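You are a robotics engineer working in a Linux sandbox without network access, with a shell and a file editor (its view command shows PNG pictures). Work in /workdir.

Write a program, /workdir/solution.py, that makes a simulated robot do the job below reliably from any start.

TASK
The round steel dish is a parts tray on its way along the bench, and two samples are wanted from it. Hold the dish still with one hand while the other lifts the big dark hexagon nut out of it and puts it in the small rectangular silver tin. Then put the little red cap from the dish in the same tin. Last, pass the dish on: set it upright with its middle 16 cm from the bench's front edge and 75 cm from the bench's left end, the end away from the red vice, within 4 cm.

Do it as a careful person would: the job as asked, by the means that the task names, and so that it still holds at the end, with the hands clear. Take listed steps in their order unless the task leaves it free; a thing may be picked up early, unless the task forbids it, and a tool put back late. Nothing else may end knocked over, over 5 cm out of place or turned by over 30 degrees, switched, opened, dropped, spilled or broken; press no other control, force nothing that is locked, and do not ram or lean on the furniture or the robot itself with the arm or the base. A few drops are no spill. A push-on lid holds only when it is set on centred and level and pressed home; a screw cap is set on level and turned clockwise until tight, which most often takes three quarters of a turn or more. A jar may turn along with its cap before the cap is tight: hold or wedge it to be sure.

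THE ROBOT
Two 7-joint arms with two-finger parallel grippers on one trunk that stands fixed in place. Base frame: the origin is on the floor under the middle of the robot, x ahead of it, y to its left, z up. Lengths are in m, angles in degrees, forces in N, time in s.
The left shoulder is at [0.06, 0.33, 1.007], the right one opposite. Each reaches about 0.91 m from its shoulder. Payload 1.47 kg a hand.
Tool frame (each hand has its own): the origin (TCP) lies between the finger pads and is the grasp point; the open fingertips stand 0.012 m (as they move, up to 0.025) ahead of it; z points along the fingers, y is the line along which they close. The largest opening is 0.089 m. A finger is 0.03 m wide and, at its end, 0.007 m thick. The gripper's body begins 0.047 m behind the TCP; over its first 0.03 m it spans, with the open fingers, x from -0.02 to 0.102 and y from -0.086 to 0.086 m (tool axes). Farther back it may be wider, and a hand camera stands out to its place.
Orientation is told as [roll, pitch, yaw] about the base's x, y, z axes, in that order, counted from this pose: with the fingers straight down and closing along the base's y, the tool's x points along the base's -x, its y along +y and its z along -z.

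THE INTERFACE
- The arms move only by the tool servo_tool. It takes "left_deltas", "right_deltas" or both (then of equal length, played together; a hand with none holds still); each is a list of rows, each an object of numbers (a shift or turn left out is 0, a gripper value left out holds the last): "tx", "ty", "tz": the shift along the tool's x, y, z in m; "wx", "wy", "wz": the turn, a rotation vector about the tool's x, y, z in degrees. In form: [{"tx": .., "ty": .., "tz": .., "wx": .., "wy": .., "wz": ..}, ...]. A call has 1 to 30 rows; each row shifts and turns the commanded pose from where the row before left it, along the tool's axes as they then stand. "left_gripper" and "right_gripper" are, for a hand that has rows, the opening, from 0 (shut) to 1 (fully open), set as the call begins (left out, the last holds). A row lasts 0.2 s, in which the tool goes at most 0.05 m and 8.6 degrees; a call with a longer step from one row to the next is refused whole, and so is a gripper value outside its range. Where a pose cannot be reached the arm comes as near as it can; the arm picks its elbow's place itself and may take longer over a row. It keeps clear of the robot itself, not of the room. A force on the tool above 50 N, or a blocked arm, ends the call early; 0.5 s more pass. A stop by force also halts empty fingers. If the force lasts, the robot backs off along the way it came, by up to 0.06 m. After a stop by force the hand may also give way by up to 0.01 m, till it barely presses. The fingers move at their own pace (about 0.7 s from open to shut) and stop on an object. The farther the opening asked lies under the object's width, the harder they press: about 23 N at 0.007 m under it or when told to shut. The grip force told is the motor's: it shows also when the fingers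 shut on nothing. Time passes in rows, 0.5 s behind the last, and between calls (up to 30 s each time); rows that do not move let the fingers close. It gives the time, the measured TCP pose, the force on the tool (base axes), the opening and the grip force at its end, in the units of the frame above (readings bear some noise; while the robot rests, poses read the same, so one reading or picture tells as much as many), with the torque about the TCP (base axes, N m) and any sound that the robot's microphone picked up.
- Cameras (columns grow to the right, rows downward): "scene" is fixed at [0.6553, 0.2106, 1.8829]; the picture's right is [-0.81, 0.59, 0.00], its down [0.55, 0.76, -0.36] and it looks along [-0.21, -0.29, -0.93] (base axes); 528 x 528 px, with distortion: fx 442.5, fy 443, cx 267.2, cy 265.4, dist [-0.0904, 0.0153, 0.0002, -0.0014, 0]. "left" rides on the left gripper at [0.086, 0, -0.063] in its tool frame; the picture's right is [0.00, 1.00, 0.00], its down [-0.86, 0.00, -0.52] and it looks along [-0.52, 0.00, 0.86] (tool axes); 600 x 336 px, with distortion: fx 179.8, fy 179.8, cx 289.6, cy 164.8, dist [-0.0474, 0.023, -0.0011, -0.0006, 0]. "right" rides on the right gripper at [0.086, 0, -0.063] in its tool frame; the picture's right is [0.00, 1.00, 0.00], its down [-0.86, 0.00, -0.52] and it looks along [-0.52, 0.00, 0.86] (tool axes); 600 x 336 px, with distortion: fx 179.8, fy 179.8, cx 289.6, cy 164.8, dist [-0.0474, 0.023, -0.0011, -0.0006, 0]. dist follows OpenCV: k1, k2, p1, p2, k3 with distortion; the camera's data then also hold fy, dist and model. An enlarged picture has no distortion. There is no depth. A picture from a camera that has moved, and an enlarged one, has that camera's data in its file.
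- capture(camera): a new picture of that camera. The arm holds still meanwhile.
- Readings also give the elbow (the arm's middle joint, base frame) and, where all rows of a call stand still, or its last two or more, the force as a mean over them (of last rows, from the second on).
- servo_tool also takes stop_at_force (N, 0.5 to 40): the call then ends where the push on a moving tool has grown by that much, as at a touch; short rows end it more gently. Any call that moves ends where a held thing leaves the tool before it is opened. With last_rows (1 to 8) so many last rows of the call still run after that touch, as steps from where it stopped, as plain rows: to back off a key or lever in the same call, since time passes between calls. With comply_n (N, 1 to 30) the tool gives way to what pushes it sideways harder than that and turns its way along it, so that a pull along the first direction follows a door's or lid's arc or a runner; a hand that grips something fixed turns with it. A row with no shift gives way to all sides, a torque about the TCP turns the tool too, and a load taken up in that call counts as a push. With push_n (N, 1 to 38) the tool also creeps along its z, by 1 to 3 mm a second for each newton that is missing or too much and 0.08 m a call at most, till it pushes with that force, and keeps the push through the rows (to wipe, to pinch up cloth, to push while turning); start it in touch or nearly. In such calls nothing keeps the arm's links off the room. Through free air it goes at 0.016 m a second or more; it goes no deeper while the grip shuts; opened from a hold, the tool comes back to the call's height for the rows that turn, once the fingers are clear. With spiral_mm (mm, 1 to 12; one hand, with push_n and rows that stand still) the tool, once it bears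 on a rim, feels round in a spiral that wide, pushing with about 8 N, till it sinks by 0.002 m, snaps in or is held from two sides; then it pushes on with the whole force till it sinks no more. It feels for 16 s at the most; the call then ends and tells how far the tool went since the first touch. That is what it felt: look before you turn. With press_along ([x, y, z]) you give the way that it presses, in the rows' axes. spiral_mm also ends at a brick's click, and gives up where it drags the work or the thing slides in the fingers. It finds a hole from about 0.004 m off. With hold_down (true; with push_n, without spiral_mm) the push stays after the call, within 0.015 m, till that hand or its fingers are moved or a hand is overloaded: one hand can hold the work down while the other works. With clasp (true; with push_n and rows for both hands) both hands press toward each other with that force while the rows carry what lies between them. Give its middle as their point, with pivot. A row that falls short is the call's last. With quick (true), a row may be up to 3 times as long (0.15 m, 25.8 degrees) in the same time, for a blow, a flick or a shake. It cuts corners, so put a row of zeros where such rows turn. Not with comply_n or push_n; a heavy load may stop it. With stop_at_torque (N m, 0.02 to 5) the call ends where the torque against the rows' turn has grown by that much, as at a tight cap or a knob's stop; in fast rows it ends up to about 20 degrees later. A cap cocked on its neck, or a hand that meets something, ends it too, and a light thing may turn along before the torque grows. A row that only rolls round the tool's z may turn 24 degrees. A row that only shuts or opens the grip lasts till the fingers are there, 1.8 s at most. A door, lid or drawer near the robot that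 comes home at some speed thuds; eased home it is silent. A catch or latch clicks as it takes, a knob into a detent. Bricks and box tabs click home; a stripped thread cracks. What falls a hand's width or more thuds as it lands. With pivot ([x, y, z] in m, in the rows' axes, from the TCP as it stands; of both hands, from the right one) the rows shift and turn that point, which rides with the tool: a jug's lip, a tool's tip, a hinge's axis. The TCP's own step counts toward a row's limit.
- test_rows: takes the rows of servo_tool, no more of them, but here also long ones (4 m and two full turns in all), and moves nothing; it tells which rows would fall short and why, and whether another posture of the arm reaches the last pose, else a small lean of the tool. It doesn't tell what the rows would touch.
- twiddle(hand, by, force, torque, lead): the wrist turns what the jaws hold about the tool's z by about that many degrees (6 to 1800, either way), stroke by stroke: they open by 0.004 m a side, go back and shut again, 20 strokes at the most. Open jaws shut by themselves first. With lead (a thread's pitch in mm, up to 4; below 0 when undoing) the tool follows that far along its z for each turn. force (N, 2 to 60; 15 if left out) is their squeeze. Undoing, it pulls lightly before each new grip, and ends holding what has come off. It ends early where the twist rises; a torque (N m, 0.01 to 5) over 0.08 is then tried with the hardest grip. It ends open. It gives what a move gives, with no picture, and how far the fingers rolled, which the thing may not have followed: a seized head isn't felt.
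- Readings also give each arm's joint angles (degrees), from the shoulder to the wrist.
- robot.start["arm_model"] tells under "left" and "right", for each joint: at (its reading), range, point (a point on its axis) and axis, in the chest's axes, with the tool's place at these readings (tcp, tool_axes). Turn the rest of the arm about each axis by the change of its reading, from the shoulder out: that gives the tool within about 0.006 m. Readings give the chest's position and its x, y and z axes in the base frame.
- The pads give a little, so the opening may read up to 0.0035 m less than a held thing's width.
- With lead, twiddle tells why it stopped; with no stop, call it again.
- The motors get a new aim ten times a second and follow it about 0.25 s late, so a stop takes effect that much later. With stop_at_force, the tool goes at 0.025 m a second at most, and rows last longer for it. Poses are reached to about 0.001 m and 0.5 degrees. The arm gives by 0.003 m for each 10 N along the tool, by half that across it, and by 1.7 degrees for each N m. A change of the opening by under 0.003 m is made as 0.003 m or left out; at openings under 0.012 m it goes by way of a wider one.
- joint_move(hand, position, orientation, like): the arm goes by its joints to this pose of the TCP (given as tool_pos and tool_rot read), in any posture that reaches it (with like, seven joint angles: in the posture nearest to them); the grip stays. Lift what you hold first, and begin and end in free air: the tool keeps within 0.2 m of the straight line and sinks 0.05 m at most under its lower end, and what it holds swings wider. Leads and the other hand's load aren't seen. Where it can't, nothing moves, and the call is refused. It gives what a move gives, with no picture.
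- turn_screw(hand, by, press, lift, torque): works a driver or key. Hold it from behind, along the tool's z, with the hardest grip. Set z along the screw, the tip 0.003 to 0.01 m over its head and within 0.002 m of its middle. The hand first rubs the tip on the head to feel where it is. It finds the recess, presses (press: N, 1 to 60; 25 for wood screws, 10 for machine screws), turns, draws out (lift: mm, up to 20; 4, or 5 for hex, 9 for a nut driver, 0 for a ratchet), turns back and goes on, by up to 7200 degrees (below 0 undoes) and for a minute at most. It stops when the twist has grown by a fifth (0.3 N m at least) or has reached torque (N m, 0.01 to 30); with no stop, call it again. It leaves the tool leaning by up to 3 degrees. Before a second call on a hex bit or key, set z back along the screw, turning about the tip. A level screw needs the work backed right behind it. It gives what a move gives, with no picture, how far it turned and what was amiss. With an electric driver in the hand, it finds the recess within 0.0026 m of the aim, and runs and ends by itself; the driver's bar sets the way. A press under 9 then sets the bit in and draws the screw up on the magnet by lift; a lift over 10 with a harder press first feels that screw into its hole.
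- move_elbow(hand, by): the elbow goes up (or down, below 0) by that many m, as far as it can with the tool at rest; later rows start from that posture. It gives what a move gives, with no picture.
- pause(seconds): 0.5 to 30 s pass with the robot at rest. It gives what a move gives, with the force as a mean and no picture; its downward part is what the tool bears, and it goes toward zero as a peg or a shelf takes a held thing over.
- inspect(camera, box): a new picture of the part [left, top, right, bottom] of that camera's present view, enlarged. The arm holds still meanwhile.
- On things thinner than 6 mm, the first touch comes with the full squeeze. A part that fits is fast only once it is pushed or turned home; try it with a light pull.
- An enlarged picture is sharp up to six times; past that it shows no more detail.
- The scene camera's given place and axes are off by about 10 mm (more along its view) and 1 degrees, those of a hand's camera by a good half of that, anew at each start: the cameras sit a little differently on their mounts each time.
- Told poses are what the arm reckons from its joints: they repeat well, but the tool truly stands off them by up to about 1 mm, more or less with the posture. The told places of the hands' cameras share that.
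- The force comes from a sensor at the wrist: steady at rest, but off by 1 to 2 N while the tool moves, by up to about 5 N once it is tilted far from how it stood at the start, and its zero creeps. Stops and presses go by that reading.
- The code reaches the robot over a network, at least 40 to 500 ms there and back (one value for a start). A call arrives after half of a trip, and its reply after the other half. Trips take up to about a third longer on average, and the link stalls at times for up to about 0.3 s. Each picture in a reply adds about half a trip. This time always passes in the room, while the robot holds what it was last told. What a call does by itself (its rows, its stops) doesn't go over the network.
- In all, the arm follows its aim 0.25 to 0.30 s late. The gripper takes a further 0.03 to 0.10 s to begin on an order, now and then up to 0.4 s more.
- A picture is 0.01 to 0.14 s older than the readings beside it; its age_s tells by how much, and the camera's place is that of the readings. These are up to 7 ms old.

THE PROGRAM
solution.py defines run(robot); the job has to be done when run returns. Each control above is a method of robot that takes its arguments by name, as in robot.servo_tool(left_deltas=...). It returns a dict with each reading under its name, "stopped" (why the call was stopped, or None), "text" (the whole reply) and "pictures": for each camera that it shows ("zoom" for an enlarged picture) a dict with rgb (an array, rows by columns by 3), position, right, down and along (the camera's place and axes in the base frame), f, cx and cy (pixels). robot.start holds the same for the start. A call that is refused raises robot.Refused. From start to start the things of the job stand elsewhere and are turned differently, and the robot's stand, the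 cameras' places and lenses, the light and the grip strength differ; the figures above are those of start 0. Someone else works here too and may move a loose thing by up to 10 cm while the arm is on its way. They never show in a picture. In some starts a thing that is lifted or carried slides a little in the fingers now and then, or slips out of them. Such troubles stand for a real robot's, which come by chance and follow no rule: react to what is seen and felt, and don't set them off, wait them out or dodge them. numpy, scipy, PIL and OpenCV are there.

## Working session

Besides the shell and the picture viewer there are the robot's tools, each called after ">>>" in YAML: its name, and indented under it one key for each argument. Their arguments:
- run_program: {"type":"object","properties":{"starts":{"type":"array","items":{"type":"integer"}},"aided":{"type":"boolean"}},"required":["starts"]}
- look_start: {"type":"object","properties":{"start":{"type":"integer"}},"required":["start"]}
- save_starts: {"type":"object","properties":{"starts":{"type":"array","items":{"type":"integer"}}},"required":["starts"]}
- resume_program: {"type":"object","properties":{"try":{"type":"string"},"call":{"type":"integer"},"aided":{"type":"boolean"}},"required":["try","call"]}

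Start 0 reads:
time: 0.0
left_tool_pos: [0.3076, 0.0897, 1.2898]
left_tool_rot: [0.0, 0.0, 0.0]
left_wrist_force: [0.0, 0.0, 0.0]
left_wrist_torque: [0.0, 0.0, 0.0]
left_width: 0.0888
left_gripper_force: 0.1
left_joint angles: [39.1, -9.2, 4.0, 70.6, 0.7, 118.6, -136.6]
left_elbow: [0.0621, 0.3241, 1.305]
right_tool_pos: [0.3504, -0.175, 1.2257]
right_tool_rot: [0.0, 0.0, 0.0]
right_wrist_force: [0.0, 0.0, 0.0]
right_wrist_torque: [0.0, 0.0, 0.0]
right_width: 0.0888
right_gripper_force: 0.1
right_joint angles: [68.8, -24.1, -26.6, 93.4, -11.1, 108.1, -139.3]
right_elbow: [0.054, -0.4101, 1.294]
chest position: [-0.0001, 0.0001, 1.0071]
chest axes: [[1.0, 0.0, 0.0], [0.0, 1.0, 0.0], [0.0, 0.0, 1.0]]
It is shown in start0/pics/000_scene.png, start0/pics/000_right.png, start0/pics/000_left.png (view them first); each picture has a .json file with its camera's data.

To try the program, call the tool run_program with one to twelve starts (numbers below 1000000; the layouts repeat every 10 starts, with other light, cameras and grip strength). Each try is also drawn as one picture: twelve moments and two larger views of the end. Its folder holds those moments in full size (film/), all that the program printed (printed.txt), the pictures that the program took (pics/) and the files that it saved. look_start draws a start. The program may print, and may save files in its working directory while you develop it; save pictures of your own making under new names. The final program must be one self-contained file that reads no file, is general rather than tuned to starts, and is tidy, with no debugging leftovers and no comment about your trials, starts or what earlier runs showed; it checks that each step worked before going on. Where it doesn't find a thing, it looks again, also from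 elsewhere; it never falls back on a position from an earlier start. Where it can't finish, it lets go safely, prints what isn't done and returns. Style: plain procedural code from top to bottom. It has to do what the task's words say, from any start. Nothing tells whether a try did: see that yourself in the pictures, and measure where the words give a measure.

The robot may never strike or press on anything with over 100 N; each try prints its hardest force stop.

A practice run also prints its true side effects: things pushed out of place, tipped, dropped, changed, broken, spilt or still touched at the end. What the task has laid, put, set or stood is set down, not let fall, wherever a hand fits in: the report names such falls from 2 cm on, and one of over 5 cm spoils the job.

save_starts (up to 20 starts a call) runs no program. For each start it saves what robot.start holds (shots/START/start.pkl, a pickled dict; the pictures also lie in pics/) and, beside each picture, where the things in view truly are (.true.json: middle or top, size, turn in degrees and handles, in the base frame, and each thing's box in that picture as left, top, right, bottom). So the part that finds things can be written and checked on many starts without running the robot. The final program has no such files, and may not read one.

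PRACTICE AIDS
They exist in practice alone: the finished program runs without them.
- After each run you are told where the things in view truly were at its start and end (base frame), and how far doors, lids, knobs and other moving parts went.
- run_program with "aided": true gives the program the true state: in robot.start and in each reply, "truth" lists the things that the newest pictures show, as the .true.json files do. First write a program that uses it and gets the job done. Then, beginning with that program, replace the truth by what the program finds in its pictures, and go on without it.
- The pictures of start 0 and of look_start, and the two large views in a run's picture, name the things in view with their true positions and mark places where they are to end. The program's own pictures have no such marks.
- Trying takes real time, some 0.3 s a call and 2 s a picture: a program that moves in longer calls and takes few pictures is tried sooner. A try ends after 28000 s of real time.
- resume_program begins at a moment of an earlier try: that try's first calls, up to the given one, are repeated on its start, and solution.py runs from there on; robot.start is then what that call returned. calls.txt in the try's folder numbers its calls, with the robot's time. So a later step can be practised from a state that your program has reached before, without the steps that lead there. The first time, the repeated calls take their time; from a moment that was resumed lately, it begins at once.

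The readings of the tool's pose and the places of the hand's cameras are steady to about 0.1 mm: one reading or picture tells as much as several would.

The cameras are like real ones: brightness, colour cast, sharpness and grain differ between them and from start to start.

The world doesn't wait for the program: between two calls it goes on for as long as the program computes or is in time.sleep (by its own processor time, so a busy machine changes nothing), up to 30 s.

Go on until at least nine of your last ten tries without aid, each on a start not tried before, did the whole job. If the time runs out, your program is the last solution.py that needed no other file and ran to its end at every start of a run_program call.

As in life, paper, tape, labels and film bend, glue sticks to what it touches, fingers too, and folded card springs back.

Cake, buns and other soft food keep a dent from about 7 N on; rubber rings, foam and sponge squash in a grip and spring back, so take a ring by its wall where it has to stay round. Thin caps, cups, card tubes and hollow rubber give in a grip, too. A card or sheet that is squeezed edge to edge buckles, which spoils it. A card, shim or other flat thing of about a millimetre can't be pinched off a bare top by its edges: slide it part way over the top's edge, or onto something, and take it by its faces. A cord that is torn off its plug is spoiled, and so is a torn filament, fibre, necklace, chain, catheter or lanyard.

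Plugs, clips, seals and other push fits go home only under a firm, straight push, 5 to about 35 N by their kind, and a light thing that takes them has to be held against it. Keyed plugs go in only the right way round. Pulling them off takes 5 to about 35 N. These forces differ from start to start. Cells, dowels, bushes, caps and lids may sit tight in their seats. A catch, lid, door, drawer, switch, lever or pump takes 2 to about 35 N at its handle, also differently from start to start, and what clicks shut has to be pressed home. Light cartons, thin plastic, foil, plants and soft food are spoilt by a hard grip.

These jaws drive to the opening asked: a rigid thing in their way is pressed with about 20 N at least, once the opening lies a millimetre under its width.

```bash
cd /workdir; ls -laR . | head -50; cat start0/pics/*.json; nproc; free -g; python3 -c "import cv2, numpy, scipy; print(cv2.__version__, numpy.__version__, scipy.__version__)"; pip list 2>/dev/null
```

```text
.:
total 16
drwxr-xr-x  4 agent agent 4096 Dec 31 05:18 .
drwxr-xr-x 22 root  root  4096 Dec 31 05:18 ..
drwxr-xr-x  2 agent agent 4096 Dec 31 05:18 pics
drwxr-xr-x  3 agent agent 4096 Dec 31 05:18 start0

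./pics:
total 8
drwxr-xr-x 2 agent agent 4096 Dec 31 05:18 .
drwxr-xr-x 4 agent agent 4096 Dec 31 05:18 ..

./start0:
total 12
drwxr-xr-x 3 agent agent 4096 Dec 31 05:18 .
drwxr-xr-x 4 agent agent 4096 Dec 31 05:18 ..
drwxr-xr-x 2 agent agent 4096 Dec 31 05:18 pics

./start0/pics:
total 1012
drwxr-xr-x 2 agent agent   4096 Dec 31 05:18 .
drwxr-xr-x 3 agent agent   4096 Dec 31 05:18 ..
-rw-r--r-- 1 agent agent    274 Jan  1  1970 000_left.json
-rw-r--r-- 1 agent agent 280981 Jan  1  1970 000_left.png
-rw-r--r-- 1 agent agent    273 Jan  1  1970 000_right.json
-rw-r--r-- 1 agent agent 266431 Jan  1  1970 000_right.png
-rw-r--r-- 1 agent agent    276 Jan  1  1970 000_scene.json
-rw-r--r-- 1 agent agent 461279 Jan  1  1970 000_scene.png
{"position": [0.2211, 0.0895, 1.3522], "right": [-0.0007, 1.0, 0.0001], "down": [0.8559, 0.0005, 0.5171], "along": [0.5171, 0.0004, -0.8559], "f": 179.8, "cx": 289.6, "cy": 164.8, "fy": 179.8, "dist": [-0.0474, 0.023, -0.0011, -0.0006, 0], "model": "radial", "age_s": 0.035}{"position": [0.2647, -0.175, 1.2881], "right": [0.0001, 1.0, -0.0006], "down": [0.856, 0.0002, 0.5171], "along": [0.5171, -0.0005, -0.856], "f": 179.8, "cx": 289.6, "cy": 164.8, "fy": 179.8, "dist": [-0.0474, 0.023, -0.0011, -0.0006, 0], "model": "radial", "age_s": 0.034}{"position": [0.6553, 0.2106, 1.8829], "right": [-0.8092, 0.5875, 0.0], "down": [0.549, 0.7562, -0.3561], "along": [-0.2092, -0.2881, -0.9345], "f": 442.5, "cx": 267.2, "cy": 265.4, "fy": 443.0, "dist": [-0.0904, 0.0153, 0.0002, -0.0014, 0], "model": "radial", "age_s": 0.033}2
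               total        used        free      shared  buff/cache   available
Mem:               3           0           3           0           0           3
Swap:              0           0           0
4.12.0 2.3.5 1.16.1
```

View /workdir/start0/pics/000_scene.png

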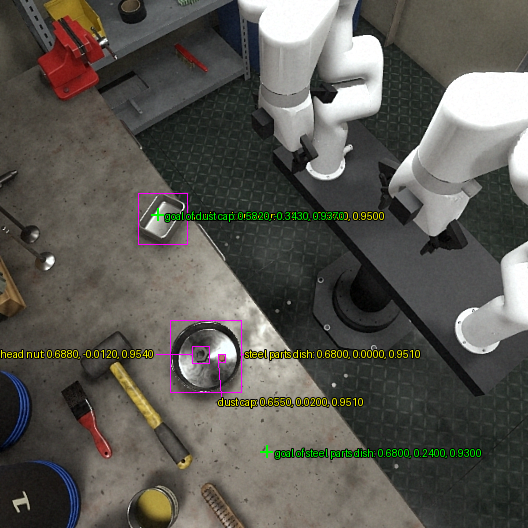

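View /workdir/start0/pics/000_right.png

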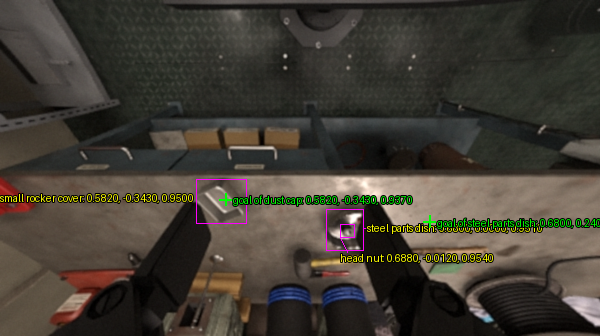

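View /workdir/start0/pics/000_left.png

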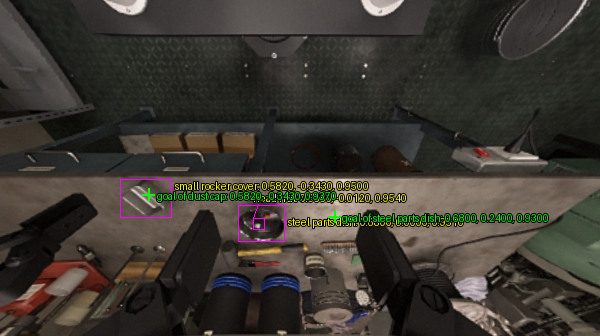

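>>> save_starts:
  starts: [0,1,2,3,4,5,6,7,8,9,10,11,12,13,14,15,16,17,18,19]

```text
shots/0: start.pkl, pics/000_scene.true.json, pics/000_right.true.json, pics/000_left.true.json
shots/1: start.pkl, pics/000_scene.true.json, pics/000_right.true.json, pics/000_left.true.json
shots/2: start.pkl, pics/000_scene.true.json, pics/000_right.true.json, pics/000_left.true.json
shots/3: start.pkl, pics/000_scene.true.json, pics/000_right.true.json, pics/000_left.true.json
shots/4: start.pkl, pics/000_scene.true.json, pics/000_right.true.json, pics/000_left.true.json
shots/5: start.pkl, pics/000_scene.true.json, pics/000_right.true.json, pics/000_left.true.json
shots/6: start.pkl, pics/000_scene.true.json, pics/000_right.true.json, pics/000_left.true.json
shots/7: start.pkl, pics/000_scene.true.json, pics/000_right.true.json, pics/000_left.true.json
shots/8: start.pkl, pics/000_scene.true.json, pics/000_right.true.json, pics/000_left.true.json
shots/9: start.pkl, pics/000_scene.true.json, pics/000_right.true.json, pics/000_left.true.json
shots/10: start.pkl, pics/000_scene.true.json, pics/000_right.true.json, pics/000_left.true.json
shots/11: start.pkl, pics/000_scene.true.json, pics/000_right.true.json, pics/000_left.true.json
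shots/12: start.pkl, pics/000_scene.true.json, pics/000_right.true.json, pics/000_left.true.json
shots/13: start.pkl, pics/000_scene.true.json, pics/000_right.true.json, pics/000_left.true.json
shots/14: start.pkl, pics/000_scene.true.json, pics/000_right.true.json, pics/000_left.true.json
shots/15: start.pkl, pics/000_scene.true.json, pics/000_right.true.json, pics/000_left.true.json
shots/16: start.pkl, pics/000_scene.true.json, pics/000_right.true.json, pics/000_left.true.json
shots/17: start.pkl, pics/000_scene.true.json, pics/000_right.true.json, pics/000_left.true.json
shots/18: start.pkl, pics/000_scene.true.json, pics/000_right.true.json, pics/000_left.true.json
shots/19: start.pkl, pics/000_scene.true.json, pics/000_right.true.json, pics/000_left.true.json
```

```bash
cd /workdir; ls shots/0/pics; cat shots/0/pics/000_scene.true.json; echo; python3 -c "
import pickle
d=pickle.load(open('shots/0/start.pkl','rb'))
for k,v in d.items():
    if k=='pictures':
        for c,p in v.items():
            print(c,{a:(b if a!='rgb' else b.shape) for a,b in p.items()})
    else: print(k,repr(v))
"
```

```text
000_left.json
000_left.png
000_left.true.json
000_right.json
000_right.png
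000_right.true.json
000_scene.json
000_scene.png
000_scene.true.json
{"time_s": 0.0, "things": [{"name": "steel parts dish", "centre": [0.68, 0.0, 0.951], "size": [0.15, 0.146, 0.042], "yaw": -90.0, "tilt": 0, "foot_top_z": [0.93, 0.972], "box": [170, 320, 241, 392]}, {"name": "head nut", "centre": [0.688, -0.012, 0.954], "size": [0.035, 0.03, 0.02], "yaw": -90.0, "tilt": 0, "foot_top_z": [0.944, 0.964], "box": [192, 346, 209, 363]}, {"name": "small rocker cover", "centre": [0.582, -0.343, 0.95], "size": [0.08, 0.105, 0.04], "yaw": 116.0, "tilt": 0, "foot_top_z": [0.93, 0.97], "box": [138, 193, 187, 244]}, {"name": "dust cap", "centre": [0.655, 0.02, 0.951], "size": [0.015, 0.015, 0.013], "yaw": -90.0, "tilt": 0, "foot_top_z": [0.944, 0.957], "box": [218, 354, 225, 362]}, {"name": "workbench front edge", "top": [0.645, 0.05, 0.93], "size": [1.4, 0.24], "yaw": -90.0}]}
stopped None
text 'time: 0.0\nleft_tool_pos: [0.3076, 0.0897, 1.2898]\nleft_tool_rot: [0.0, 0.0, 0.0]\nleft_wrist_force: [0.0, 0.0, 0.0]\nleft_wrist_torque: [0.0, 0.0, 0.0]\nleft_width: 0.0888\nleft_gripper_force: 0.1\nleft_joint angles: [39.1, -9.2, 4.0, 70.6, 0.7, 118.6, -136.6]\nleft_elbow: [0.0621, 0.3241, 1.305]\nright_tool_pos: [0.3504, -0.175, 1.2257]\nright_tool_rot: [0.0, 0.0, 0.0]\nright_wrist_force: [0.0, 0.0, 0.0]\nright_wrist_torque: [0.0, 0.0, 0.0]\nright_width: 0.0888\nright_gripper_force: 0.1\nright_joint angles: [68.8, -24.1, -26.6, 93.4, -11.1, 108.1, -139.3]\nright_elbow: [0.054, -0.4101, 1.294]\nchest position: [-0.0001, 0.0001, 1.0071]\nchest axes: [[1.0, 0.0, 0.0], [0.0, 1.0, 0.0], [0.0, 0.0, 1.0]]'
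time 0.0
left_tool_pos [0.3076, 0.0897, 1.2898]
left_tool_rot [0.0, 0.0, 0.0]
left_wrist_force [0.0, 0.0, 0.0]
left_wrist_torque [0.0, 0.0, 0.0]
left_width 0.0888
left_gripper_force 0.1
left_joint angles [39.1, -9.2, 4.0, 70.6, 0.7, 118.6, -136.6]
left_elbow [0.0621, 0.3241, 1.305]
right_tool_pos [0.3504, -0.175, 1.2257]
right_tool_rot [0.0, 0.0, 0.0]
right_wrist_force [0.0, 0.0, 0.0]
right_wrist_torque [0.0, 0.0, 0.0]
right_width 0.0888
right_gripper_force 0.1
right_joint angles [68.8, -24.1, -26.6, 93.4, -11.1, 108.1, -139.3]
right_elbow [0.054, -0.4101, 1.294]
chest position [-0.0001, 0.0001, 1.0071]
chest axes [[1.0, 0.0, 0.0], [0.0, 1.0, 0.0], [0.0, 0.0, 1.0]]
scene {'position': array([0.6553, 0.2106, 1.8829]), 'right': array([-0.8092,  0.5875,  0.    ]), 'down': array([ 0.549 ,  0.7562, -0.3561]), 'along': array([-0.2092, -0.2881, -0.9345]), 'f': 442.5, 'cx': 267.2, 'cy': 265.4, 'fy': 443.0, 'dist': array([-0.0904,  0.0153,  0.0002, -0.0014,  0.    ]), 'model': 'radial', 'age_s': 0.033, 'rgb': (528, 528, 3)}
right {'position': array([ 0.2647, -0.175 ,  1.2881]), 'right': array([ 1.e-04,  1.e+00, -6.e-04]), 'down': array([8.560e-01, 2.000e-04, 5.171e-01]), 'along': array([ 5.171e-01, -5.000e-04, -8.560e-01]), 'f': 179.8, 'cx': 289.6, 'cy': 164.8, 'fy': 179.8, 'dist': array([-0.0474,  0.023 , -0.0011, -0.0006,  0.    ]), 'model': 'radial', 'age_s': 0.034, 'rgb': (336, 600, 3)}
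left {'position': array([0.2211, 0.0895, 1.3522]), 'right': array([-7.e-04,  1.e+00,  1.e-04]), 'down': array([8.559e-01, 5.000e-04, 5.171e-01]), 'along': array([ 5.171e-01,  4.000e-04, -8.559e-01]), 'f': 179.8, 'cx': 289.6, 'cy': 164.8, 'fy': 179.8, 'dist': array([-0.0474,  0.023 , -0.0011, -0.0006,  0.    ]), 'model': 'radial', 'age_s': 0.035, 'rgb': (336, 600, 3)}
arm_model {'left': {'at': [39.05, -9.16, 4.05, 70.58, 0.74, 118.57, -136.56], 'range': [[-175.0, 175.0], [-116.0, 118.0], [-175.0, 175.0], [-3.0, 181.0], [-175.0, 175.0], [-95.0, 178.0], [-175.0, 175.0]], 'point': [[0.06, 0.33, 0.0], [0.06, 0.33, 0.0], [0.0238, 0.3594, 0.2893], [0.0616, 0.3239, 0.2976], [0.2526, 0.142, 0.5294], [0.2526, 0.142, 0.5294], [0.3078, 0.0898, 0.4324]], 'axis': [[0.0, 0.0, -1.0], [0.63, 0.7766, 0.0], [0.1237, -0.1003, -0.9872], [0.6826, 0.7307, 0.0112], [-0.6382, 0.6035, -0.4781], [0.6871, 0.7265, -0.0001], [0.0002, 0.0, 1.0]], 'slides': [False, False, False, False, False, False, False], 'tcp': [0.3077, 0.0898, 0.2826], 'tool_axes': [[-1.0, -0.0007, 0.0002], [-0.0007, 1.0, 0.0], [-0.0002, 0.0, -1.0]]}, 'right': {'at': [68.79, -24.09, -26.62, 93.35, -11.12, 108.13, -139.28], 'range': [[-175.0, 175.0], [-116.0, 118.0], [-175.0, 175.0], [-3.0, 181.0], [-175.0, 175.0], [-95.0, 178.0], [-175.0, 175.0]], 'point': [[0.06, -0.33, 0.0], [0.06, -0.33, 0.0], [0.0167, -0.4415, 0.2675], [0.0542, -0.4101, 0.2866], [0.2927, -0.2245, 0.4654], [0.2927, -0.2245, 0.4654], [0.3503, -0.1749, 0.3684]], 'axis': [[0.0, 0.0, 1.0], [-0.9323, 0.3618, 0.0], [-0.1477, -0.3805, 0.9129], [-0.6855, 0.7048, 0.1829], [0.7204, 0.6199, 0.311], [-0.6522, 0.7581, -0.0004], [0.0001, -0.0005, -1.0]], 'slides': [False, False, False, False, False, False, False], 'tcp': [0.3503, -0.175, 0.2186], 'tool_axes': [[-1.0, 0.0002,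 -0.0001], [0.0002, 1.0, -0.0005], [0.0001, -0.0005, -1.0]]}}
```

```bash
cd /workdir; python3 -c "
import json,pickle
for s in range(20):
    d=pickle.load(open(f'shots/{s}/start.pkl','rb'))
    print(s,d['left_tool_pos'],d['right_tool_pos'],d['pictures']['scene']['position'],d.get('chest position'))
    seen={}
    for c in ['scene','left','right']:
        t=json.load(open(f'shots/{s}/pics/000_{c}.true.json'))
        for o in (t if isinstance(t,list) else t['things']):
            seen.setdefault(o['name'],o)
    for n,o in seen.items(): print('   ',{k:v for k,v in o.items() if k!='box'})
"
```

```text
0 [0.3076, 0.0897, 1.2898] [0.3504, -0.175, 1.2257] [0.6553 0.2106 1.8829] [-0.0001, 0.0001, 1.0071]
    {'name': 'steel parts dish', 'centre': [0.68, 0.0, 0.951], 'size': [0.15, 0.146, 0.042], 'yaw': -90.0, 'tilt': 0, 'foot_top_z': [0.93, 0.972]}
    {'name': 'head nut', 'centre': [0.688, -0.012, 0.954], 'size': [0.035, 0.03, 0.02], 'yaw': -90.0, 'tilt': 0, 'foot_top_z': [0.944, 0.964]}
    {'name': 'small rocker cover', 'centre': [0.582, -0.343, 0.95], 'size': [0.08, 0.105, 0.04], 'yaw': 116.0, 'tilt': 0, 'foot_top_z': [0.93, 0.97]}
    {'name': 'dust cap', 'centre': [0.655, 0.02, 0.951], 'size': [0.015, 0.015, 0.013], 'yaw': -90.0, 'tilt': 0, 'foot_top_z': [0.944, 0.957]}
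    {'name': 'workbench front edge', 'top': [0.645, 0.05, 0.93], 'size': [1.4, 0.24], 'yaw': -90.0}
1 [0.3143, 0.0601, 1.2454] [0.3135, -0.2348, 1.2459] [0.8195 0.6279 1.262 ] [0.0, 0.0, 1.007]
    {'name': 'steel parts dish', 'centre': [0.68, -0.1, 0.951], 'size': [0.15, 0.146, 0.042], 'yaw': -90.0, 'tilt': 0, 'foot_top_z': [0.93, 0.972]}
    {'name': 'head nut', 'centre': [0.688, -0.112, 0.954], 'size': [0.035, 0.03, 0.02], 'yaw': -90.0, 'tilt': 0, 'foot_top_z': [0.944, 0.964]}
    {'name': 'small rocker cover', 'centre': [0.609, -0.501, 0.95], 'size': [0.08, 0.105, 0.04], 'yaw': 114.0, 'tilt': 0, 'foot_top_z': [0.93, 0.97]}
    {'name': 'dust cap', 'centre': [0.655, -0.08, 0.951], 'size': [0.015, 0.015, 0.013], 'yaw': -90.0, 'tilt': 0, 'foot_top_z': [0.944, 0.957]}
    {'name': 'workbench front edge', 'top': [0.645, -0.05, 0.93], 'size': [1.4, 0.24], 'yaw': -90.0}
2 [0.3817, 0.0876, 1.1902] [0.3246, -0.219, 1.212] [0.7554 0.0034 1.8658] [-0.0, 0.0, 1.007]
    {'name': 'steel parts dish', 'centre': [0.58, -0.1, 0.951], 'size': [0.15, 0.146, 0.042], 'yaw': -90.0, 'tilt': 0, 'foot_top_z': [0.93, 0.972]}
    {'name': 'head nut', 'centre': [0.588, -0.112, 0.954], 'size': [0.035, 0.03, 0.02], 'yaw': -90.0, 'tilt': 0, 'foot_top_z': [0.944, 0.964]}
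    {'name': 'small rocker cover', 'centre': [0.51, -0.399, 0.95], 'size': [0.08, 0.105, 0.04], 'yaw': -94.0, 'tilt': 0, 'foot_top_z': [0.93, 0.97]}
    {'name': 'dust cap', 'centre': [0.555, -0.08, 0.951], 'size': [0.015, 0.015, 0.013], 'yaw': -90.0, 'tilt': 0, 'foot_top_z': [0.944, 0.957]}
    {'name': 'workbench front edge', 'top': [0.545, -0.05, 0.93], 'size': [1.4, 0.24], 'yaw': -90.0}
    {'name': 'wire brush', 'centre': [0.721, 0.24, 0.948], 'size': [0.266, 0.03, 0.04], 'yaw': -87.0, 'tilt': 178, 'foot_top_z': [0.925, 0.971], 'handles': [[0.716, 0.316, 0.936]]}
3 [0.3748, 0.1128, 1.2171] [0.3574, -0.1589, 1.1916] [ 0.8441 -0.2193  1.9153] [-0.0, 0.0, 1.0071]
    {'name': 'steel parts dish', 'centre': [0.63, -0.05, 0.951], 'size': [0.15, 0.146, 0.042], 'yaw': -90.0, 'tilt': 0, 'foot_top_z': [0.93, 0.972]}
    {'name': 'head nut', 'centre': [0.638, -0.062, 0.954], 'size': [0.035, 0.03, 0.02], 'yaw': -90.0, 'tilt': 0, 'foot_top_z': [0.944, 0.964]}
    {'name': 'small rocker cover', 'centre': [0.677, -0.388, 0.95], 'size': [0.08, 0.105, 0.04], 'yaw': -17.0, 'tilt': 0, 'foot_top_z': [0.93, 0.97]}
    {'name': 'dust cap', 'centre': [0.605, -0.03, 0.951], 'size': [0.015, 0.015, 0.013], 'yaw': -90.0, 'tilt': 0, 'foot_top_z': [0.944, 0.957]}
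    {'name': 'workbench front edge', 'top': [0.595, 0.0, 0.93], 'size': [1.4, 0.24], 'yaw': -90.0}
4 [0.3673, 0.1345, 1.2211] [0.335, -0.2021, 1.2454] [ 0.8658 -0.1419  1.9993] [0.0002, -0.0002, 1.0068]
    {'name': 'steel parts dish', 'centre': [0.68, -0.05, 0.951], 'size': [0.15, 0.146, 0.042], 'yaw': -90.0, 'tilt': 0, 'foot_top_z': [0.93, 0.972]}
    {'name': 'head nut', 'centre': [0.688, -0.062, 0.954], 'size': [0.035, 0.03, 0.02], 'yaw': -90.0, 'tilt': 0, 'foot_top_z': [0.944, 0.964]}
    {'name': 'small rocker cover', 'centre': [0.73, -0.514, 0.95], 'size': [0.08, 0.105, 0.04], 'yaw': 25.0, 'tilt': 0, 'foot_top_z': [0.93, 0.97]}
    {'name': 'dust cap', 'centre': [0.655, -0.03, 0.951], 'size': [0.015, 0.015, 0.013], 'yaw': -90.0, 'tilt': 0, 'foot_top_z': [0.944, 0.957]}
    {'name': 'workbench front edge', 'top': [0.645, 0.0, 0.93], 'size': [1.4, 0.24], 'yaw': -90.0}
5 [0.3024, 0.1065, 1.2697] [0.341, -0.1926, 1.2275] [ 0.6541 -0.3824  1.8667] [-0.0002, -0.0001, 1.007]
    {'name': 'steel parts dish', 'centre': [0.63, -0.05, 0.951], 'size': [0.15, 0.146, 0.042], 'yaw': -90.0, 'tilt': 0, 'foot_top_z': [0.93, 0.972]}
    {'name': 'head nut', 'centre': [0.638, -0.062, 0.954], 'size': [0.035, 0.03, 0.02], 'yaw': -90.0, 'tilt': 0, 'foot_top_z': [0.944, 0.964]}
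    {'name': 'small rocker cover', 'centre': [0.548, -0.381, 0.95], 'size': [0.08, 0.105, 0.04], 'yaw': 91.0, 'tilt': 0, 'foot_top_z': [0.93, 0.97]}
    {'name': 'dust cap', 'centre': [0.605, -0.03, 0.951], 'size': [0.015, 0.015, 0.013], 'yaw': -90.0, 'tilt': 0, 'foot_top_z': [0.944, 0.957]}
    {'name': 'workbench front edge', 'top': [0.595, 0.0, 0.93], 'size': [1.4, 0.24], 'yaw': -90.0}
6 [0.3705, 0.1262, 1.1926] [0.3569, -0.1628, 1.1947] [ 0.7016 -0.0577  1.9348] [-0.0001, -0.0001, 1.0069]
    {'name': 'steel parts dish', 'centre': [0.58, 0.0, 0.951], 'size': [0.15, 0.146, 0.042], 'yaw': -90.0, 'tilt': 0, 'foot_top_z': [0.93, 0.972]}
    {'name': 'head nut', 'centre': [0.588, -0.012, 0.954], 'size': [0.035, 0.03, 0.02], 'yaw': -90.0, 'tilt': 0, 'foot_top_z': [0.944, 0.964]}
    {'name': 'small rocker cover', 'centre': [0.642, -0.324, 0.95], 'size': [0.08, 0.105, 0.04], 'yaw': 0.0, 'tilt': 0, 'foot_top_z': [0.93, 0.97]}
    {'name': 'dust cap', 'centre': [0.555, 0.02, 0.951], 'size': [0.015, 0.015, 0.013], 'yaw': -90.0, 'tilt': 0, 'foot_top_z': [0.944, 0.957]}
    {'name': 'workbench front edge', 'top': [0.545, 0.05, 0.93], 'size': [1.4, 0.24], 'yaw': -90.0}
7 [0.3068, 0.091, 1.2506] [0.3359, -0.1999, 1.1937] [0.6634 0.6947 1.2922] [-0.0001, 0.0002, 1.0071]
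    {'name': 'steel parts dish', 'centre': [0.68, -0.05, 0.951], 'size': [0.15, 0.146, 0.042], 'yaw': -90.0, 'tilt': 0, 'foot_top_z': [0.93, 0.972]}
    {'name': 'head nut', 'centre': [0.688, -0.062, 0.954], 'size': [0.035, 0.03, 0.02], 'yaw': -90.0, 'tilt': 0, 'foot_top_z': [0.944, 0.964]}
    {'name': 'small rocker cover', 'centre': [0.619, -0.413, 0.95], 'size': [0.08, 0.105, 0.04], 'yaw': -160.0, 'tilt': 0, 'foot_top_z': [0.93, 0.97]}
    {'name': 'dust cap', 'centre': [0.655, -0.03, 0.951], 'size': [0.015, 0.015, 0.013], 'yaw': -90.0, 'tilt': 0, 'foot_top_z': [0.944, 0.957]}
    {'name': 'workbench front edge', 'top': [0.645, 0.0, 0.93], 'size': [1.4, 0.24], 'yaw': -90.0}
8 [0.3829, 0.0809, 1.2217] [0.3195, -0.225, 1.2376] [0.6405 0.0405 1.9702] [-0.0001, -0.0001, 1.0068]
    {'name': 'steel parts dish', 'centre': [0.58, -0.05, 0.951], 'size': [0.15, 0.146, 0.042], 'yaw': -90.0, 'tilt': 0, 'foot_top_z': [0.93, 0.972]}
    {'name': 'head nut', 'centre': [0.588, -0.062, 0.954], 'size': [0.035, 0.03, 0.02], 'yaw': -90.0, 'tilt': 0, 'foot_top_z': [0.944, 0.964]}
    {'name': 'small rocker cover', 'centre': [0.589, -0.459, 0.95], 'size': [0.08, 0.105, 0.04], 'yaw': 153.0, 'tilt': 0, 'foot_top_z': [0.93, 0.97]}
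    {'name': 'dust cap', 'centre': [0.555, -0.03, 0.951], 'size': [0.015, 0.015, 0.013], 'yaw': -90.0, 'tilt': 0, 'foot_top_z': [0.944, 0.957]}
    {'name': 'workbench front edge', 'top': [0.545, 0.0, 0.93], 'size': [1.4, 0.24], 'yaw': -90.0}
9 [0.375, 0.1128, 1.2438] [0.3347, -0.2033, 1.2144] [ 0.6626 -0.3927  1.8819] [0.0001, 0.0001, 1.007]
    {'name': 'steel parts dish', 'centre': [0.68, -0.05, 0.951], 'size': [0.15, 0.146, 0.042], 'yaw': -90.0, 'tilt': 0, 'foot_top_z': [0.93, 0.972]}
    {'name': 'head nut', 'centre': [0.688, -0.062, 0.954], 'size': [0.035, 0.03, 0.02], 'yaw': -90.0, 'tilt': 0, 'foot_top_z': [0.944, 0.964]}
    {'name': 'small rocker cover', 'centre': [0.657, -0.336, 0.95], 'size': [0.08, 0.105, 0.04], 'yaw': 153.0, 'tilt': 0, 'foot_top_z': [0.93, 0.97]}
    {'name': 'dust cap', 'centre': [0.655, -0.03, 0.951], 'size': [0.015, 0.015, 0.013], 'yaw': -90.0, 'tilt': 0, 'foot_top_z': [0.944, 0.957]}
    {'name': 'workbench front edge', 'top': [0.645, 0.0, 0.93], 'size': [1.4, 0.24], 'yaw': -90.0}
10 [0.3561, 0.1626, 1.2643] [0.292, -0.1318, 1.2841] [0.8152 0.6472 1.3905] [0.0001, 0.0001, 1.0069]
    {'name': 'steel parts dish', 'centre': [0.68, 0.0, 0.951], 'size': [0.15, 0.146, 0.042], 'yaw': -90.0, 'tilt': 0, 'foot_top_z': [0.93, 0.972]}
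    {'name': 'head nut', 'centre': [0.688, -0.012, 0.954], 'size': [0.035, 0.03, 0.02], 'yaw': -90.0, 'tilt': 0, 'foot_top_z': [0.944, 0.964]}
    {'name': 'small rocker cover', 'centre': [0.582, -0.343, 0.95], 'size': [0.08, 0.105, 0.04], 'yaw': 116.0, 'tilt': 0, 'foot_top_z': [0.93, 0.97]}
    {'name': 'dust cap', 'centre': [0.655, 0.02, 0.951], 'size': [0.015, 0.015, 0.013], 'yaw': -90.0, 'tilt': 0, 'foot_top_z': [0.944, 0.957]}
    {'name': 'workbench front edge', 'top': [0.645, 0.05, 0.93], 'size': [1.4, 0.24], 'yaw': -90.0}
11 [0.3809, 0.0913, 1.187] [0.341, -0.1928, 1.2633] [ 0.6068 -0.2291  1.9854] [0.0002, -0.0001, 1.0071]
    {'name': 'steel parts dish', 'centre': [0.68, -0.1, 0.951], 'size': [0.15, 0.146, 0.042], 'yaw': -90.0, 'tilt': 0, 'foot_top_z': [0.93, 0.972]}
    {'name': 'head nut', 'centre': [0.688, -0.112, 0.954], 'size': [0.035, 0.03, 0.02], 'yaw': -90.0, 'tilt': 0, 'foot_top_z': [0.944, 0.964]}
    {'name': 'small rocker cover', 'centre': [0.609, -0.501, 0.95], 'size': [0.08, 0.105, 0.04], 'yaw': 114.0, 'tilt': 0, 'foot_top_z': [0.93, 0.97]}
    {'name': 'dust cap', 'centre': [0.655, -0.08, 0.951], 'size': [0.015, 0.015, 0.013], 'yaw': -90.0, 'tilt': 0, 'foot_top_z': [0.944, 0.957]}
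    {'name': 'workbench front edge', 'top': [0.645, -0.05, 0.93], 'size': [1.4, 0.24], 'yaw': -90.0}
12 [0.3178, 0.0422, 1.1607] [0.3076, -0.2419, 1.2848] [ 0.6288 -0.3719  1.8734] [-0.0, -0.0001, 1.007]
    {'name': 'steel parts dish', 'centre': [0.58, -0.1, 0.951], 'size': [0.15, 0.146, 0.042], 'yaw': -90.0, 'tilt': 0, 'foot_top_z': [0.93, 0.972]}
    {'name': 'head nut', 'centre': [0.588, -0.112, 0.954], 'size': [0.035, 0.03, 0.02], 'yaw': -90.0, 'tilt': 0, 'foot_top_z': [0.944, 0.964]}
    {'name': 'small rocker cover', 'centre': [0.51, -0.399, 0.95], 'size': [0.08, 0.105, 0.04], 'yaw': -94.0, 'tilt': 0, 'foot_top_z': [0.93, 0.97]}
    {'name': 'dust cap', 'centre': [0.555, -0.08, 0.951], 'size': [0.015, 0.015, 0.013], 'yaw': -90.0, 'tilt': 0, 'foot_top_z': [0.944, 0.957]}
    {'name': 'workbench front edge', 'top': [0.545, -0.05, 0.93], 'size': [1.4, 0.24], 'yaw': -90.0}
13 [0.363, 0.1467, 1.2418] [0.3416, -0.1912, 1.2651] [ 0.7017 -0.3147  1.9397] [0.0002, 0.0002, 1.007]
    {'name': 'steel parts dish', 'centre': [0.63, -0.05, 0.951], 'size': [0.15, 0.146, 0.042], 'yaw': -90.0, 'tilt': 0, 'foot_top_z': [0.93, 0.972]}
    {'name': 'head nut', 'centre': [0.638, -0.062, 0.954], 'size': [0.035, 0.03, 0.02], 'yaw': -90.0, 'tilt': 0, 'foot_top_z': [0.944, 0.964]}
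    {'name': 'small rocker cover', 'centre': [0.677, -0.388, 0.95], 'size': [0.08, 0.105, 0.04], 'yaw': -17.0, 'tilt': 0, 'foot_top_z': [0.93, 0.97]}
    {'name': 'dust cap', 'centre': [0.605, -0.03, 0.951], 'size': [0.015, 0.015, 0.013], 'yaw': -90.0, 'tilt': 0, 'foot_top_z': [0.944, 0.957]}
    {'name': 'workbench front edge', 'top': [0.595, 0.0, 0.93], 'size': [1.4, 0.24], 'yaw': -90.0}
14 [0.3015, 0.1096, 1.2565] [0.3515, -0.1729, 1.2293] [ 0.8467 -0.187   2.0089] [-0.0001, 0.0002, 1.0071]
    {'name': 'steel parts dish', 'centre': [0.68, -0.05, 0.951], 'size': [0.15, 0.146, 0.042], 'yaw': -90.0, 'tilt': 0, 'foot_top_z': [0.93, 0.972]}
    {'name': 'head nut', 'centre': [0.688, -0.062, 0.954], 'size': [0.035, 0.03, 0.02], 'yaw': -90.0, 'tilt': 0, 'foot_top_z': [0.944, 0.964]}
    {'name': 'small rocker cover', 'centre': [0.73, -0.514, 0.95], 'size': [0.08, 0.105, 0.04], 'yaw': 25.0, 'tilt': 0, 'foot_top_z': [0.93, 0.97]}
    {'name': 'dust cap', 'centre': [0.655, -0.03, 0.951], 'size': [0.015, 0.015, 0.013], 'yaw': -90.0, 'tilt': 0, 'foot_top_z': [0.944, 0.957]}
    {'name': 'workbench front edge', 'top': [0.645, 0.0, 0.93], 'size': [1.4, 0.24], 'yaw': -90.0}
15 [0.3145, 0.062, 1.2714] [0.3397, -0.1942, 1.2272] [ 0.6333 -0.3411  1.8852] [0.0, 0.0, 1.0069]
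    {'name': 'steel parts dish', 'centre': [0.63, -0.05, 0.951], 'size': [0.15, 0.146, 0.042], 'yaw': -90.0, 'tilt': 0, 'foot_top_z': [0.93, 0.972]}
    {'name': 'head nut', 'centre': [0.638, -0.062, 0.954], 'size': [0.035, 0.03, 0.02], 'yaw': -90.0, 'tilt': 0, 'foot_top_z': [0.944, 0.964]}
    {'name': 'small rocker cover', 'centre': [0.548, -0.381, 0.95], 'size': [0.08, 0.105, 0.04], 'yaw': 91.0, 'tilt': 0, 'foot_top_z': [0.93, 0.97]}
    {'name': 'dust cap', 'centre': [0.605, -0.03, 0.951], 'size': [0.015, 0.015, 0.013], 'yaw': -90.0, 'tilt': 0, 'foot_top_z': [0.944, 0.957]}
    {'name': 'workbench front edge', 'top': [0.595, 0.0, 0.93], 'size': [1.4, 0.24], 'yaw': -90.0}
16 [0.3595, 0.1548, 1.2336] [0.2992, -0.1144, 1.274] [0.7866 0.1064 1.8908] [0.0, 0.0, 1.0071]
    {'name': 'steel parts dish', 'centre': [0.58, 0.0, 0.951], 'size': [0.15, 0.146, 0.042], 'yaw': -90.0, 'tilt': 0, 'foot_top_z': [0.93, 0.972]}
    {'name': 'head nut', 'centre': [0.588, -0.012, 0.954], 'size': [0.035, 0.03, 0.02], 'yaw': -90.0, 'tilt': 0, 'foot_top_z': [0.944, 0.964]}
    {'name': 'small rocker cover', 'centre': [0.642, -0.324, 0.95], 'size': [0.08, 0.105, 0.04], 'yaw': 0.0, 'tilt': 0, 'foot_top_z': [0.93, 0.97]}
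    {'name': 'dust cap', 'centre': [0.555, 0.02, 0.951], 'size': [0.015, 0.015, 0.013], 'yaw': -90.0, 'tilt': 0, 'foot_top_z': [0.944, 0.957]}
    {'name': 'workbench front edge', 'top': [0.545, 0.05, 0.93], 'size': [1.4, 0.24], 'yaw': -90.0}
17 [0.3839, 0.0787, 1.1608] [0.338, -0.1976, 1.2668] [ 0.7955 -0.1585  1.9277] [-0.0, -0.0001, 1.007]
    {'name': 'steel parts dish', 'centre': [0.68, -0.05, 0.951], 'size': [0.15, 0.146, 0.042], 'yaw': -90.0, 'tilt': 0, 'foot_top_z': [0.93, 0.972]}
    {'name': 'head nut', 'centre': [0.688, -0.062, 0.954], 'size': [0.035, 0.03, 0.02], 'yaw': -90.0, 'tilt': 0, 'foot_top_z': [0.944, 0.964]}
    {'name': 'small rocker cover', 'centre': [0.619, -0.413, 0.95], 'size': [0.08, 0.105, 0.04], 'yaw': -160.0, 'tilt': 0, 'foot_top_z': [0.93, 0.97]}
    {'name': 'dust cap', 'centre': [0.655, -0.03, 0.951], 'size': [0.015, 0.015, 0.013], 'yaw': -90.0, 'tilt': 0, 'foot_top_z': [0.944, 0.957]}
    {'name': 'workbench front edge', 'top': [0.645, 0.0, 0.93], 'size': [1.4, 0.24], 'yaw': -90.0}
18 [0.3732, 0.1191, 1.2033] [0.3266, -0.2158, 1.1976] [ 0.6649 -0.0363  1.9784] [-0.0001, 0.0, 1.0069]
    {'name': 'steel parts dish', 'centre': [0.58, -0.05, 0.951], 'size': [0.15, 0.146, 0.042], 'yaw': -90.0, 'tilt': 0, 'foot_top_z': [0.93, 0.972]}
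    {'name': 'head nut', 'centre': [0.588, -0.062, 0.954], 'size': [0.035, 0.03, 0.02], 'yaw': -90.0, 'tilt': 0, 'foot_top_z': [0.944, 0.964]}
    {'name': 'small rocker cover', 'centre': [0.589, -0.459, 0.95], 'size': [0.08, 0.105, 0.04], 'yaw': 153.0, 'tilt': 0, 'foot_top_z': [0.93, 0.97]}
    {'name': 'dust cap', 'centre': [0.555, -0.03, 0.951], 'size': [0.015, 0.015, 0.013], 'yaw': -90.0, 'tilt': 0, 'foot_top_z': [0.944, 0.957]}
    {'name': 'workbench front edge', 'top': [0.545, 0.0, 0.93], 'size': [1.4, 0.24], 'yaw': -90.0}
19 [0.3629, 0.1475, 1.2] [0.357, -0.1607, 1.2533] [0.8159 0.6354 1.4011] [0.0, -0.0001, 1.0072]
    {'name': 'steel parts dish', 'centre': [0.68, -0.05, 0.951], 'size': [0.15, 0.146, 0.042], 'yaw': -90.0, 'tilt': 0, 'foot_top_z': [0.93, 0.972]}
    {'name': 'head nut', 'centre': [0.688, -0.062, 0.954], 'size': [0.035, 0.03, 0.02], 'yaw': -90.0, 'tilt': 0, 'foot_top_z': [0.944, 0.964]}
    {'name': 'small rocker cover', 'centre': [0.657, -0.336, 0.95], 'size': [0.08, 0.105, 0.04], 'yaw': 153.0, 'tilt': 0, 'foot_top_z': [0.93, 0.97]}
    {'name': 'dust cap', 'centre': [0.655, -0.03, 0.951], 'size': [0.015, 0.015, 0.013], 'yaw': -90.0, 'tilt': 0, 'foot_top_z': [0.944, 0.957]}
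    {'name': 'workbench front edge', 'top': [0.645, 0.0, 0.93], 'size': [1.4, 0.24], 'yaw': -90.0}
```

```bash
cd /workdir; mkdir -p my; cat > montage.py <<'E'
import sys,cv2,numpy as np
def montage(files,out,cols,scale=1.0,label=True):
    ims=[cv2.imread(f) if isinstance(f,str) else f for f in files]
    ims=[cv2.resize(i,None,fx=scale,fy=scale,interpolation=cv2.INTER_AREA if scale<1 else cv2.INTER_CUBIC) for i in ims]
    h=max(i.shape[0] for i in ims);w=max(i.shape[1] for i in ims)
    rows=(len(ims)+cols-1)//cols
    M=np.zeros((rows*h,cols*w,3),np.uint8)
    for k,i in enumerate(ims):
        i=i.copy()
        if label and isinstance(files[k],str): cv2.putText(i,files[k][-34:],(3,12),0,0.4,(0,255,255),1)
        M[k//cols*h:k//cols*h+i.shape[0],k%cols*w:k%cols*w+i.shape[1]]=i
    cv2.imwrite(out,M)
if __name__=='__main__':
    montage(sys.argv[4:],sys.argv[1],int(sys.argv[2]),float(sys.argv[3]))
E
python3 montage.py my/a.png 3 1 shots/{0,1,2,3,4,5}/pics/000_scene.png; python3 montage.py my/b.png 3 1 shots/{6,7,8,9,10,12}/pics/000_scene.png;  python3 montage.py my/c.png 3 1 shots/{0,1,2,3,4,5,6,7,8}/pics/000_left.png
```

```text
(no output)
```

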